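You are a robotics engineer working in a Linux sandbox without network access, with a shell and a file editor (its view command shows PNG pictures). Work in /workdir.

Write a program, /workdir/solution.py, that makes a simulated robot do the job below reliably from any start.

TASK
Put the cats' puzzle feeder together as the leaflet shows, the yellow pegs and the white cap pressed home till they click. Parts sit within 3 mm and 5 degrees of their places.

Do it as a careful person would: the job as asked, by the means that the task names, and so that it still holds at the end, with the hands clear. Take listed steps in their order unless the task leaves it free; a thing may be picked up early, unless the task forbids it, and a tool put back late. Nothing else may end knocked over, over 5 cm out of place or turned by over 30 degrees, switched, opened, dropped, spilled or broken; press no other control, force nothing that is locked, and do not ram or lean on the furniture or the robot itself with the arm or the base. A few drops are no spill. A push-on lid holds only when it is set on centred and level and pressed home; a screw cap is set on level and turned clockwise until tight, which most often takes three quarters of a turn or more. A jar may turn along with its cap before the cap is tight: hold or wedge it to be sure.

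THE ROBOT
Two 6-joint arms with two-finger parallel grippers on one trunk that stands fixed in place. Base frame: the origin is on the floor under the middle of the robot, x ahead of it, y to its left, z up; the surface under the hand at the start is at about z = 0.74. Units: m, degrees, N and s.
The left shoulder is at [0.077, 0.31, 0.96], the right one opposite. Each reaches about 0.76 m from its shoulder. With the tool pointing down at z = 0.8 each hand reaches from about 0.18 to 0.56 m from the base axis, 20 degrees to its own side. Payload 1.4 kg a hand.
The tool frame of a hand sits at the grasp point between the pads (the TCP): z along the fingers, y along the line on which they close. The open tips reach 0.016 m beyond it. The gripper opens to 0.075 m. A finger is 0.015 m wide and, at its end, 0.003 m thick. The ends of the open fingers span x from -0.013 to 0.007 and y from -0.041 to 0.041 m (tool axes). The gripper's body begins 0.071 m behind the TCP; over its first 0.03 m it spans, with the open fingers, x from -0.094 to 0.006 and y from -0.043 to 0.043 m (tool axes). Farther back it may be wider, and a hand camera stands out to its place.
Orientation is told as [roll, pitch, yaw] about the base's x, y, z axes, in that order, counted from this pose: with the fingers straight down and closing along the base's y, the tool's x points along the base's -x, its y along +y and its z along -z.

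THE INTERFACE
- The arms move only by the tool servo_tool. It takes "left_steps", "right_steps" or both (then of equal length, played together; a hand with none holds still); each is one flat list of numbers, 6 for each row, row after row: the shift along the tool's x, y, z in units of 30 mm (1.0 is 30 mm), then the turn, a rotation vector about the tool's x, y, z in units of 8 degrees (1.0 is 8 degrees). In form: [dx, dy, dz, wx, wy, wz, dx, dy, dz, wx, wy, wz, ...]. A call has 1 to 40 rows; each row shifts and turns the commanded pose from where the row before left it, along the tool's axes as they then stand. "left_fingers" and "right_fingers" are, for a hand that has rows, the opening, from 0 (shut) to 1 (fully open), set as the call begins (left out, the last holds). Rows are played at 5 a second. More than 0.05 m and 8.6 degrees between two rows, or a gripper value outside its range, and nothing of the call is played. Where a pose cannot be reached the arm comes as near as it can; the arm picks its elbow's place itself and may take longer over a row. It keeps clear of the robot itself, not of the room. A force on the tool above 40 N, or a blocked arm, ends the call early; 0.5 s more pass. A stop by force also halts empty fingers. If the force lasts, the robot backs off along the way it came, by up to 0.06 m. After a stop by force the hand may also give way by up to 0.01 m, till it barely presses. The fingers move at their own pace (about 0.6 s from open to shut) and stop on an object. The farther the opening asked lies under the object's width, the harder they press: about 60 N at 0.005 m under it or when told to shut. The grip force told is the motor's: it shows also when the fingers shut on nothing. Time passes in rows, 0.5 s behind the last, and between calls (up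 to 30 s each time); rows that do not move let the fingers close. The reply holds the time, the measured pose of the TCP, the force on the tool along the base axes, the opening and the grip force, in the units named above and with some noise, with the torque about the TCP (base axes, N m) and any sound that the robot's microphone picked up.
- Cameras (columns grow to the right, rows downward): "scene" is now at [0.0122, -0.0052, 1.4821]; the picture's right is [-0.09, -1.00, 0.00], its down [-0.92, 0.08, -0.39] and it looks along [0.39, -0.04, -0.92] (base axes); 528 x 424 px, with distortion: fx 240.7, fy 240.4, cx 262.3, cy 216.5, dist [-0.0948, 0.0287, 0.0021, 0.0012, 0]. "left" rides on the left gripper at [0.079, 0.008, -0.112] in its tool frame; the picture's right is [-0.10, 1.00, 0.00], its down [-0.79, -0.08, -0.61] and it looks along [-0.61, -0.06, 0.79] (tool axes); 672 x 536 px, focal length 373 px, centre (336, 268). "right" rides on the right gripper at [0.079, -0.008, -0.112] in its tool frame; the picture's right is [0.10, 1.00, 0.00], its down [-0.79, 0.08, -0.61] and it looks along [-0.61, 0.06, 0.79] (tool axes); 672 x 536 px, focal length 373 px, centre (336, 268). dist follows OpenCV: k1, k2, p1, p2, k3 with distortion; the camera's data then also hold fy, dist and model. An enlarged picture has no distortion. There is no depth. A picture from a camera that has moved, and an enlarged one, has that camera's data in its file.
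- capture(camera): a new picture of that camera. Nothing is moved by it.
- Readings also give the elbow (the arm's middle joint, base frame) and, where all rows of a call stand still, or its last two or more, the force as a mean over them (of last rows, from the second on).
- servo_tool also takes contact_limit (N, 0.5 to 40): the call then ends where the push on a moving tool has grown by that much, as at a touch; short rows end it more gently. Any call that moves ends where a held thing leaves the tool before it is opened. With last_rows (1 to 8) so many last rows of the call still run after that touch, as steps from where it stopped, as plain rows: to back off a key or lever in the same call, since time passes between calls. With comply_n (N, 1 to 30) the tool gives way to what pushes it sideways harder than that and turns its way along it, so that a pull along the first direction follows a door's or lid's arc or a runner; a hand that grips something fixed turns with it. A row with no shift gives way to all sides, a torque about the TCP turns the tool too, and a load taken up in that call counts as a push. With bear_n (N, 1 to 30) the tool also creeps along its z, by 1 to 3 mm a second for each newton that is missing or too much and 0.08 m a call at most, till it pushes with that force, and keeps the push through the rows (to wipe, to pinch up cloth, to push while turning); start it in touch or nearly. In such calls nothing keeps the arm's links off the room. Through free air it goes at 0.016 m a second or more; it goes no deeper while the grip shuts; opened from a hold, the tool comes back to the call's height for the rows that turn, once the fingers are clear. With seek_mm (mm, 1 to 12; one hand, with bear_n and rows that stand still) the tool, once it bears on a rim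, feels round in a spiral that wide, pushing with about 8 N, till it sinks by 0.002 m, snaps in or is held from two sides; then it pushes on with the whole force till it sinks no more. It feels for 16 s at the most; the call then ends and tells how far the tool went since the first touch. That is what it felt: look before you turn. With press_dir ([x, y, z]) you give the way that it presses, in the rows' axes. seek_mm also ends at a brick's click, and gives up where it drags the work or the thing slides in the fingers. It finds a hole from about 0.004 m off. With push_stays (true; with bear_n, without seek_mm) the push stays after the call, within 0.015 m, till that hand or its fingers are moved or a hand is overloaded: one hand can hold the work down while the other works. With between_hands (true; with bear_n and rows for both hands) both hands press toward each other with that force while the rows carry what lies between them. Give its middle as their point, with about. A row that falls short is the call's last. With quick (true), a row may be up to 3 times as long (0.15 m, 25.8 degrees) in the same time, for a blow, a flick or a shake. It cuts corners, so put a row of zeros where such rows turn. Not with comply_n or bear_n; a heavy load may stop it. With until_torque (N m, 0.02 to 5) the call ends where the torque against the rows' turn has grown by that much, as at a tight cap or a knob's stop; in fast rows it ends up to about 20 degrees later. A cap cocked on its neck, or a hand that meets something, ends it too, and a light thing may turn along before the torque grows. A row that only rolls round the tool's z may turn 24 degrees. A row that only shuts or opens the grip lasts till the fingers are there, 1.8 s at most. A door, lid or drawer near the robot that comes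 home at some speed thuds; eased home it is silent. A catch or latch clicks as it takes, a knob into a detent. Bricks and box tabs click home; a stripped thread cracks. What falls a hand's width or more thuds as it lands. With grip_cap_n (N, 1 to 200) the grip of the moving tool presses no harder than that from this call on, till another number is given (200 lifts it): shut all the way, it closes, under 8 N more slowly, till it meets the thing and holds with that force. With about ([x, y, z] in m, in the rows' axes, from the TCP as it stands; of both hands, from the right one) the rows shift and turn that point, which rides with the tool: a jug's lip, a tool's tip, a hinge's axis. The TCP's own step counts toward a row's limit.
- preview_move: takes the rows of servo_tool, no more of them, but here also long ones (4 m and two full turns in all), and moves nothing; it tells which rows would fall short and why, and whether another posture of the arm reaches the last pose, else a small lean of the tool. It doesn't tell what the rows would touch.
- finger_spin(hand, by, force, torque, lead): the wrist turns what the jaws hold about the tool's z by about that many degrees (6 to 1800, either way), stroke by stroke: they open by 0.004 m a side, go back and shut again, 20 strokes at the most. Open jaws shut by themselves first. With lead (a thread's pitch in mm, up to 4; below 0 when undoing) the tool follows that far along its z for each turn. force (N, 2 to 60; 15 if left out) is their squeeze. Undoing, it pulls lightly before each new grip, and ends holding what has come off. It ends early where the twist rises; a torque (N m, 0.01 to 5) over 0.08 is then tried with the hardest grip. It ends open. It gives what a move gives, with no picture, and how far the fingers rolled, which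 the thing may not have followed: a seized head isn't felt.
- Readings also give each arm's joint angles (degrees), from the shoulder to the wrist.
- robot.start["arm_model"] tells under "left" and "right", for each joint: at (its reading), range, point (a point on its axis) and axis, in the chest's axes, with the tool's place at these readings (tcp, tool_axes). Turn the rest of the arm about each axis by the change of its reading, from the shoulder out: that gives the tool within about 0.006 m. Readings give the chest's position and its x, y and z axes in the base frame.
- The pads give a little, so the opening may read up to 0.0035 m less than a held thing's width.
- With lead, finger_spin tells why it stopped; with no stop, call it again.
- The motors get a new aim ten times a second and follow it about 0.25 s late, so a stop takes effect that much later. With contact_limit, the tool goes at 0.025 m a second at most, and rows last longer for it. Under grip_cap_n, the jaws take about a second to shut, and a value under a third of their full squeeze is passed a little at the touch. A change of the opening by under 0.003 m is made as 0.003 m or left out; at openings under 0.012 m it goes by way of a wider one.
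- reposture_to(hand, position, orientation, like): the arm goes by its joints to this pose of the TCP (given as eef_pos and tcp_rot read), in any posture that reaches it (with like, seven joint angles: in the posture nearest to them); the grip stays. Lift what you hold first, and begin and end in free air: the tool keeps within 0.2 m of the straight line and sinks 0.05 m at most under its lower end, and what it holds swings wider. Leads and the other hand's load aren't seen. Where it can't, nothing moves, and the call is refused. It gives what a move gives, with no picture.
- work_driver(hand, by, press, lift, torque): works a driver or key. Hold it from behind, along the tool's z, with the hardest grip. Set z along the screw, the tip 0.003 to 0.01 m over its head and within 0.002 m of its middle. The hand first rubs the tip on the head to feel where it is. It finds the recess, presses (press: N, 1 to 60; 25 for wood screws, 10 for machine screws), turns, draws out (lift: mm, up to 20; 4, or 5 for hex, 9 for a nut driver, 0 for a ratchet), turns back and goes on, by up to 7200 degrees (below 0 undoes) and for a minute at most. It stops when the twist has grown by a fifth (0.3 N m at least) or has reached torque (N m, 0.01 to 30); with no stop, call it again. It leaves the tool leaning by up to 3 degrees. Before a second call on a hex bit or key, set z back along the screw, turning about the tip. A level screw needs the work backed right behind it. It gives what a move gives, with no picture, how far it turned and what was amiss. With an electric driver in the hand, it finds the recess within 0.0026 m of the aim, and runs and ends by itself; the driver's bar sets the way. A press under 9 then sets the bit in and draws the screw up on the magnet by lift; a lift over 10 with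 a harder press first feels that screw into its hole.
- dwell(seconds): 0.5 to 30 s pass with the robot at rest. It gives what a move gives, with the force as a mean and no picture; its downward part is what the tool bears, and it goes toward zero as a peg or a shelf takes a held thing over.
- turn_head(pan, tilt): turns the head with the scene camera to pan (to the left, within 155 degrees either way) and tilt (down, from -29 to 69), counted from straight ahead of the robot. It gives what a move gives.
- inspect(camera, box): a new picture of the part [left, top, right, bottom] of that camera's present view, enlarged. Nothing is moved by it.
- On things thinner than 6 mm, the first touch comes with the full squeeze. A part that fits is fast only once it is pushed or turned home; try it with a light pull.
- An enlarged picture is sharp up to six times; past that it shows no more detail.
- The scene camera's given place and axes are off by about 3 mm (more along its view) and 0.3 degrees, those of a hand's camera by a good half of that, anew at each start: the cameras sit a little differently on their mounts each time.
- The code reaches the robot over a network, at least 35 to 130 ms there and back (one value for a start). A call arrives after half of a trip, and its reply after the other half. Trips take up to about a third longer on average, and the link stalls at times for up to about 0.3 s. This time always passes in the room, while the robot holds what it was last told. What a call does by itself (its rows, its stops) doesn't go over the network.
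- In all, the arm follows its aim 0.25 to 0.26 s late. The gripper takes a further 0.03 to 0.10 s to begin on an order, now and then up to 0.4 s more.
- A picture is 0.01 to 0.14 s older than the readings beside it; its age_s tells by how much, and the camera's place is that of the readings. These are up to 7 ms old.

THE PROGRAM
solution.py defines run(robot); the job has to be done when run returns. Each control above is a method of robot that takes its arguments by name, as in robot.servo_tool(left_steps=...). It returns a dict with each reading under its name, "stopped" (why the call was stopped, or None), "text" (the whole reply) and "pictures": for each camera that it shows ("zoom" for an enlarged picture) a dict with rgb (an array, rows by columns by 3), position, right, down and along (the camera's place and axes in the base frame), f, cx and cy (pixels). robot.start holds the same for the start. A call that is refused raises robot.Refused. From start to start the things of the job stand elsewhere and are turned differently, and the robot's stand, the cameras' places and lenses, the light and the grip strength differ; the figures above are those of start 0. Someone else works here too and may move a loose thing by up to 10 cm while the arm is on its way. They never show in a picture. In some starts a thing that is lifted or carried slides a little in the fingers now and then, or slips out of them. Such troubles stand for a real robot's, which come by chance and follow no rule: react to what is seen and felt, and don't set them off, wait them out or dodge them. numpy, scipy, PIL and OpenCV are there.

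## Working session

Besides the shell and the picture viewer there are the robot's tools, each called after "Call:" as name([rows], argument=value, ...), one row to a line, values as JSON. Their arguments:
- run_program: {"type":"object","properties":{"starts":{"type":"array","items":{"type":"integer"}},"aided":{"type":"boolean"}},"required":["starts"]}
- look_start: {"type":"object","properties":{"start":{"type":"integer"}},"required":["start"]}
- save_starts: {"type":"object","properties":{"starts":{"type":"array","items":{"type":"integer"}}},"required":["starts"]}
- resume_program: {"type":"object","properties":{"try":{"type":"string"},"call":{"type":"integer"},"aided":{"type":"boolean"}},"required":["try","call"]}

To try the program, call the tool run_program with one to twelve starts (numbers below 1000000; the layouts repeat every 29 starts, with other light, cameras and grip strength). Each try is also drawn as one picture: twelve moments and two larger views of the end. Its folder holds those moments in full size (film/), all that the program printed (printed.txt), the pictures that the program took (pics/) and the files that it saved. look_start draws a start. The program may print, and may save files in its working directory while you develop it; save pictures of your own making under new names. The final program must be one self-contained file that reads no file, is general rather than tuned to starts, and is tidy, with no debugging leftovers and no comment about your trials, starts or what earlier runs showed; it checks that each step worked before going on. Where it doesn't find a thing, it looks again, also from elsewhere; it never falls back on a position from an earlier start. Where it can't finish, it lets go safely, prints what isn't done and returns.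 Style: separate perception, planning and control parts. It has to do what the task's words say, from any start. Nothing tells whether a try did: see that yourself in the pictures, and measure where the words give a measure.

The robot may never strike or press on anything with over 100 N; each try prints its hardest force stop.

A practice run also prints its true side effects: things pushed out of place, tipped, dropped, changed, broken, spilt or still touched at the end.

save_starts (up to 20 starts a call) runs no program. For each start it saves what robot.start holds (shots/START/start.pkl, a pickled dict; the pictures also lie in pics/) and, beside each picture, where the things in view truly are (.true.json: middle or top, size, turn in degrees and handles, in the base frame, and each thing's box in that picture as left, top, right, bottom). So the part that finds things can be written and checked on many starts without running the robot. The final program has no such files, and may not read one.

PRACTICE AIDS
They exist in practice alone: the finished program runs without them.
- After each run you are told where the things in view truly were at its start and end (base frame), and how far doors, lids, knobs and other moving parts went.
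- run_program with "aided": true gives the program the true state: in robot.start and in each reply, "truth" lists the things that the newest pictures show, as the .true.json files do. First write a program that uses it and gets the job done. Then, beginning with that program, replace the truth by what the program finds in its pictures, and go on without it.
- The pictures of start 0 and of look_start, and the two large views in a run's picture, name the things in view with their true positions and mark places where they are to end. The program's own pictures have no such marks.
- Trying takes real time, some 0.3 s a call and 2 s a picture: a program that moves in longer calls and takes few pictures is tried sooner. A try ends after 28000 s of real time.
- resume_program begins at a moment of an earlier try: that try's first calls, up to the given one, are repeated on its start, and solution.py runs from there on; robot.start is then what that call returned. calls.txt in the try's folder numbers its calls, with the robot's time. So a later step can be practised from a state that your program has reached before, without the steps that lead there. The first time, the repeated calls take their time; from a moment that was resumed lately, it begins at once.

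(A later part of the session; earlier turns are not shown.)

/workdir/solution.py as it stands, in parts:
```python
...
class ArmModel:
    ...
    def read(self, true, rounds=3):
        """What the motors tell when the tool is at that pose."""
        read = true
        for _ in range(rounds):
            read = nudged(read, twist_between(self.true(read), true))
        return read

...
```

Call:
run_program(starts=[5024,5025,5026,5027,5028])

```text
start 5024: the program ran to its end; ended at 786 s after 767 calls; force stops 0; side effects: none; picture: runs/062_start5024/film.png
truly, at the start (base frame, m): puzzle board middle [0.445, -0.057, 0.773], turned 98.0 degrees; treat cup middle [0.464, 0.19, 0.763], turned 66.0 degrees; cup lid middle [0.311, 0.385, 0.754], turned -152.0 degrees; treat cup middle [0.468, 0.3, 0.764], turned 86.0 degrees; cup lid middle [0.585, 0.401, 0.754], turned -103.0 degrees; treat cup middle [0.617, 0.249, 0.764], turned 159.0 degrees; cup lid middle [0.506, 0.424, 0.754], turned 106.0 degrees; paw tunnel middle [0.62, -0.424, 0.777], turned -86.0 degrees; paddle spinner middle [0.526, -0.431, 0.76], turned -41.0 degrees; puzzle peg middle [0.34, -0.381, 0.747], turned 137.0 degrees; puzzle peg middle [0.505, -0.345, 0.777], turned 4.0 degrees; puzzle peg middle [0.658, -0.487, 0.747], turned -88.0 degrees; puzzle peg middle [0.641, -0.364, 0.753], turned 98.0 degrees; axle cap middle [0.394, -0.407, 0.749], turned -132.0 degrees; cup board middle [0.53, 0.275, 0.743], turned -90.0 degrees; spinner board middle [0.538, -0.395, 0.75], turned -86.0 degrees
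truly, at the end (base frame, m): puzzle board middle [0.376, -0.044, 0.773], turned 105.0 degrees; treat cup middle [0.3, 0.029, 0.77], turned 82.0 degrees; cup lid middle [0.324, -0.057, 0.795], turned 121.0 degrees; treat cup middle [0.345, -0.144, 0.77], turned -7.0 degrees; cup lid middle [0.299, 0.03, 0.795], turned -168.0 degrees; treat cup middle [0.323, -0.058, 0.77], turned 45.0 degrees; cup lid middle [0.346, -0.144, 0.795], turned 53.0 degrees; paw tunnel middle [0.447, -0.128, 0.784], turned -76.0 degrees; paddle spinner middle [0.395, 0.062, 0.78], turned -31.0 degrees; puzzle peg middle [0.404, -0.066, 0.783], turned -21.0 degrees; puzzle peg middle [0.454, -0.052, 0.783], turned 51.0 degrees; puzzle peg middle [0.441, -0.002, 0.783], turned -59.0 degrees; puzzle peg middle [0.391, -0.015, 0.783], turned -91.0 degrees; axle cap middle [0.395, 0.063, 0.805], turned -15.0 degrees
The feeder is put together.

start 5025: the program ran to its end; ended at 807 s after 761 calls; force stops 0; side effects: none; picture: runs/062_start5025/film.png
truly, at the start (base frame, m): puzzle board middle [0.448, -0.028, 0.773], turned -64.0 degrees; treat cup middle [0.455, 0.322, 0.764], turned -72.0 degrees; cup lid middle [0.329, 0.362, 0.754], turned -18.0 degrees; treat cup middle [0.471, 0.472, 0.758], turned 55.0 degrees; cup lid middle [0.54, 0.336, 0.76], turned -75.0 degrees; treat cup middle [0.618, 0.328, 0.764], turned 154.0 degrees; cup lid middle [0.626, 0.42, 0.758], turned 166.0 degrees; paw tunnel middle [0.61, -0.37, 0.777], turned -90.0 degrees; paddle spinner middle [0.518, -0.382, 0.76], turned 20.0 degrees; puzzle peg middle [0.446, -0.332, 0.753], turned 126.0 degrees; puzzle peg middle [0.625, -0.204, 0.748], turned -102.0 degrees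; puzzle peg middle [0.575, -0.314, 0.753], turned -110.0 degrees; puzzle peg middle [0.581, -0.223, 0.748], turned -116.0 degrees; axle cap middle [0.435, -0.37, 0.755], turned 0.0 degrees; spinner board middle [0.53, -0.335, 0.75], turned -90.0 degrees; cup board middle [0.53, 0.325, 0.743], turned -90.0 degrees
truly, at the end (base frame, m): puzzle board middle [0.429, 0.026, 0.773], turned -46.0 degrees; treat cup middle [0.407, 0.129, 0.77], turned -108.0 degrees; cup lid middle [0.467, 0.066, 0.795], turned -56.0 degrees; treat cup middle [0.468, 0.066, 0.77], turned 1.0 degrees; cup lid middle [0.532, 0.001, 0.795], turned -102.0 degrees; treat cup middle [0.532, 0.0, 0.77], turned 124.0 degrees; cup lid middle [0.406, 0.129, 0.795], turned 161.0 degrees; paw tunnel middle [0.325, 0.064, 0.784], turned -46.0 degrees; paddle spinner middle [0.464, -0.075, 0.78], turned 89.0 degrees; puzzle peg middle [0.43, -0.006, 0.783], turned -21.0 degrees; puzzle peg middle [0.393, 0.031, 0.783], turned 7.0 degrees; puzzle peg middle [0.356, -0.005, 0.783], turned -41.0 degrees; puzzle peg middle [0.393, -0.042, 0.783], turned 85.0 degrees; axle cap middle [0.464, -0.076, 0.805], turned 67.0 degrees
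The feeder is put together.

start 5026: the program ran to its end; ended at 860 s after 827 calls; force stops 0; side effects: none; picture: runs/062_start5026/film.png
truly, at the start (base frame, m): puzzle board middle [0.435, -0.048, 0.773], turned 99.0 degrees; treat cup middle [0.432, 0.226, 0.764], turned -87.0 degrees; cup lid middle [0.441, 0.391, 0.754], turned -82.0 degrees; treat cup middle [0.529, 0.409, 0.758], turned -98.0 degrees; cup lid middle [0.507, 0.254, 0.76], turned -135.0 degrees; treat cup middle [0.598, 0.234, 0.764], turned -87.0 degrees; paw tunnel middle [0.702, -0.389, 0.768], turned 99.0 degrees; paddle spinner middle [0.521, -0.468, 0.76], turned 169.0 degrees; puzzle peg middle [0.39, -0.334, 0.747], turned 179.0 degrees; puzzle peg middle [0.678, -0.454, 0.749], turned -83.0 degrees; puzzle peg middle [0.554, -0.39, 0.753], turned -36.0 degrees; puzzle peg middle [0.664, -0.326, 0.752], turned 61.0 degrees; axle cap middle [0.435, -0.42, 0.755], turned 0.0 degrees; cup board middle [0.513, 0.27, 0.743], turned -87.0 degrees; spinner board middle [0.53, -0.385, 0.75], turned -90.0 degrees
truly, at the end (base frame, m): puzzle board middle [0.361, -0.029, 0.773], turned 103.0 degrees; treat cup middle [0.308, -0.04, 0.77], turned -130.0 degrees; cup lid middle [0.308, -0.04, 0.795], turned -159.0 degrees; treat cup middle [0.328, -0.129, 0.77], turned -153.0 degrees; cup lid middle [0.328, -0.128, 0.795], turned -177.0 degrees; treat cup middle [0.288, 0.045, 0.77], turned -146.0 degrees; cup lid middle [0.287, 0.046, 0.795], turned 174.0 degrees; paw tunnel middle [0.431, -0.115, 0.784], turned 103.0 degrees; paddle spinner middle [0.384, 0.077, 0.78], turned -122.0 degrees; puzzle peg middle [0.389, -0.051, 0.783], turned -128.0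 degrees; puzzle peg middle [0.427, 0.012, 0.783], turned -33.0 degrees; puzzle peg middle [0.439, -0.039, 0.783], turned 27.0 degrees; puzzle peg middle [0.377, 0.0, 0.783], turned -58.0 degrees; axle cap middle [0.383, 0.077, 0.805], turned 132.0 degrees
The feeder is put together.

start 5027: the program ran to its end; ended at 985 s after 938 calls; force stops 0; side effects: none; picture: runs/062_start5027/film.png
truly, at the start (base frame, m): puzzle board middle [0.481, -0.133, 0.773], turned 161.0 degrees; treat cup middle [0.474, 0.162, 0.764], turned -100.0 degrees; cup lid middle [0.35, 0.215, 0.754], turned -43.0 degrees; treat cup middle [0.58, 0.185, 0.764], turned -90.0 degrees; cup lid middle [0.539, 0.358, 0.754], turned -31.0 degrees; treat cup middle [0.663, 0.185, 0.764], turned -90.0 degrees; cup lid middle [0.574, 0.265, 0.76], turned -7.0 degrees; paw tunnel middle [0.705, -0.561, 0.768], turned -153.0 degrees; paddle spinner middle [0.565, -0.47, 0.76], turned -45.0 degrees; puzzle peg middle [0.416, -0.387, 0.747], turned -154.0 degrees; puzzle peg middle [0.691, -0.41, 0.753], turned 94.0 degrees; puzzle peg middle [0.644, -0.414, 0.765], turned -179.0 degrees; puzzle peg middle [0.722, -0.365, 0.747], turned 6.0 degrees; axle cap middle [0.417, -0.477, 0.749], turned -139.0 degrees; cup board middle [0.58, 0.225, 0.743], turned -90.0 degrees; spinner board middle [0.58, -0.435, 0.75], turned -90.0 degrees
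truly, at the end (base frame, m): puzzle board middle [0.33, -0.02, 0.773], turned 115.0 degrees; treat cup middle [0.318, -0.123, 0.77], turned -134.0 degrees; cup lid middle [0.318, -0.122, 0.795], turned -76.0 degrees; treat cup middle [0.281, -0.043, 0.77], turned -143.0 degrees; cup lid middle [0.282, -0.042, 0.795], turned -93.0 degrees; treat cup middle [0.243, 0.04, 0.77], turned -121.0 degrees; cup lid middle [0.242, 0.04, 0.795], turned -99.0 degrees; paw tunnel middle [0.416, -0.091, 0.784], turned -65.0 degrees; paddle spinner middle [0.332, 0.088, 0.78], turned -20.0 degrees; puzzle peg middle [0.409, -0.014, 0.783], turned -85.0 degrees; puzzle peg middle [0.388, 0.033, 0.783], turned -141.0 degrees; puzzle peg middle [0.362, -0.036, 0.783], turned -41.0 degrees; puzzle peg middle [0.34, 0.012, 0.783], turned 88.0 degrees; axle cap middle [0.332, 0.089, 0.805], turned -86.0 degrees
Setback: the right hand doesn't see the board where it was
The feeder is put together.

start 5028: the program ran to its end; ended at 925 s after 840 calls; force stops 1, the hardest at 42 N; side effects: none; picture: runs/062_start5028/film.png
truly, at the start (base frame, m): puzzle board middle [0.599, -0.142, 0.773], turned -70.0 degrees; treat cup middle [0.468, 0.132, 0.762], turned -161.0 degrees; cup lid middle [0.466, 0.255, 0.76], turned -124.0 degrees; treat cup middle [0.58, 0.185, 0.764], turned -90.0 degrees; cup lid middle [0.58, 0.267, 0.76], turned -90.0 degrees; treat cup middle [0.663, 0.185, 0.764], turned -90.0 degrees; cup lid middle [0.676, 0.318, 0.758], turned -47.0 degrees; paw tunnel middle [0.697, -0.53, 0.767], turned -146.0 degrees; paddle spinner middle [0.565, -0.47, 0.76], turned -45.0 degrees; puzzle peg middle [0.41, -0.389, 0.747],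 turned 166.0 degrees; puzzle peg middle [0.466, -0.531, 0.752], turned -158.0 degrees; puzzle peg middle [0.577, -0.357, 0.753], turned -96.0 degrees; puzzle peg middle [0.528, -0.322, 0.748], turned 110.0 degrees; axle cap middle [0.485, -0.47, 0.755], turned 0.0 degrees; cup board middle [0.58, 0.225, 0.743], turned -90.0 degrees; spinner board middle [0.58, -0.435, 0.75], turned -90.0 degrees
truly, at the end (base frame, m): puzzle board middle [0.359, -0.055, 0.773], turned -96.0 degrees; treat cup middle [0.405, -0.151, 0.77], turned -115.0 degrees; cup lid middle [0.413, -0.06, 0.795], turned -165.0 degrees; treat cup middle [0.414, -0.06, 0.77], turned -130.0 degrees; cup lid middle [0.405, -0.15, 0.795], turned -145.0 degrees; treat cup middle [0.422, 0.029, 0.77], turned -142.0 degrees; cup lid middle [0.421, 0.03, 0.795], turned -138.0 degrees; paw tunnel middle [0.321, 0.05, 0.784], turned 85.0 degrees; paddle spinner middle [0.304, -0.148, 0.78], turned 40.0 degrees; puzzle peg middle [0.34, -0.025, 0.783], turned -170.0 degrees; puzzle peg middle [0.283, -0.071, 0.783], turned -72.0 degrees; puzzle peg middle [0.288, -0.019, 0.783], turned -109.0 degrees; puzzle peg middle [0.335, -0.076, 0.783], turned -1.0 degrees; axle cap middle [0.304, -0.148, 0.805], turned 75.0 degrees
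The feeder is put together.
```

```bash
cd /workdir && cmp solution.py final_060.py && echo same && cat runs/06[012]_start50*/printed.txt | cut -c1-110 | sed 's/row [0-9]*/row N/; s/left\|right/SIDE/' | sort | uniq -c | sort -rn; python3 - <<'E'
import re,glob
# when did the "held thing left the tool" stops happen? (robot time of the try's first minutes = board drag)
for s in (5003,5011):
    d=glob.glob(f'runs/06*_start{s}')[0]; print(s, open(d+'/printed.txt').read().split('\n')[0][:100])
E
```

```text
same
     29 The feeder is put together.
      4 Setback: the SIDE hand doesn't see the peg where it was
      3 Setback: the SIDE hand doesn't see the cup where it was
      3 Setback: the SIDE fingers shut to 0.0000 m instead of 0.0160 m
      2 Setback: the SIDE hand doesn't see the board where it was
      2 Setback: the SIDE arm was stopped: stopped in row N (right hand): the held thing left the tool; the commande
      1 Setback: the fingers have landed on something beside the peg
      1 Setback: the cup has moved
      1 Setback: the cup can't be seated as it is held
      1 Setback: the cap slipped out
      1 Setback: the SIDE fingers shut to 0.0000 m instead of 0.0155 m
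      1 Setback: the SIDE arm was stopped: stopped in row N (left hand): the force on the tool passed its limit at 40 
      1 Setback: the SIDE arm doesn't reach that far
5003 Setback: the right arm was stopped: stopped in row 21 (right hand): the held thing left the tool; th
5011 Setback: the right arm was stopped: stopped in row 17 (right hand): the held thing left the tool; th
```

View /workdir/runs/062_start5028/film.png

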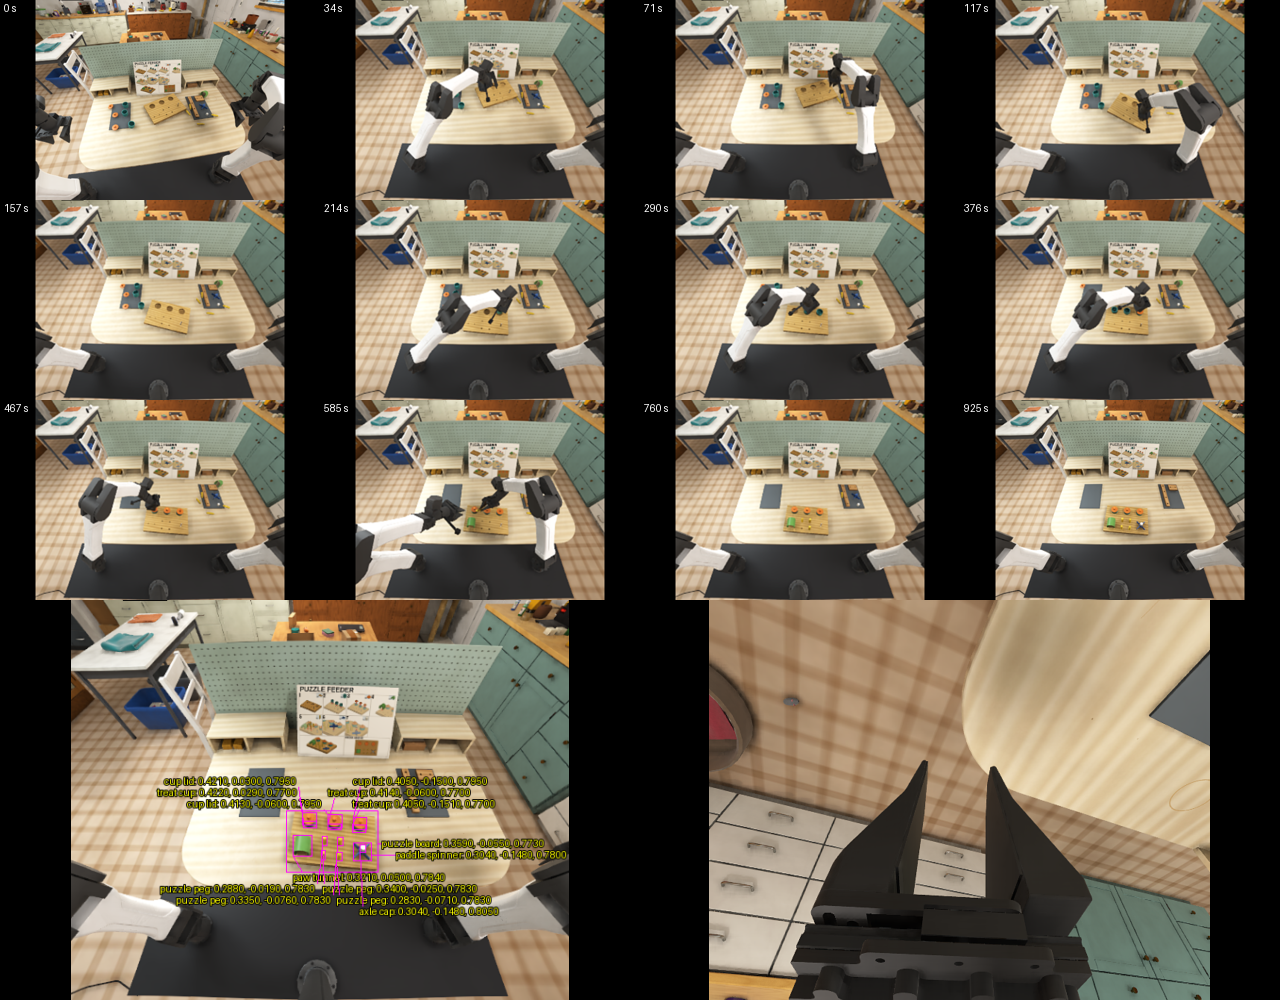

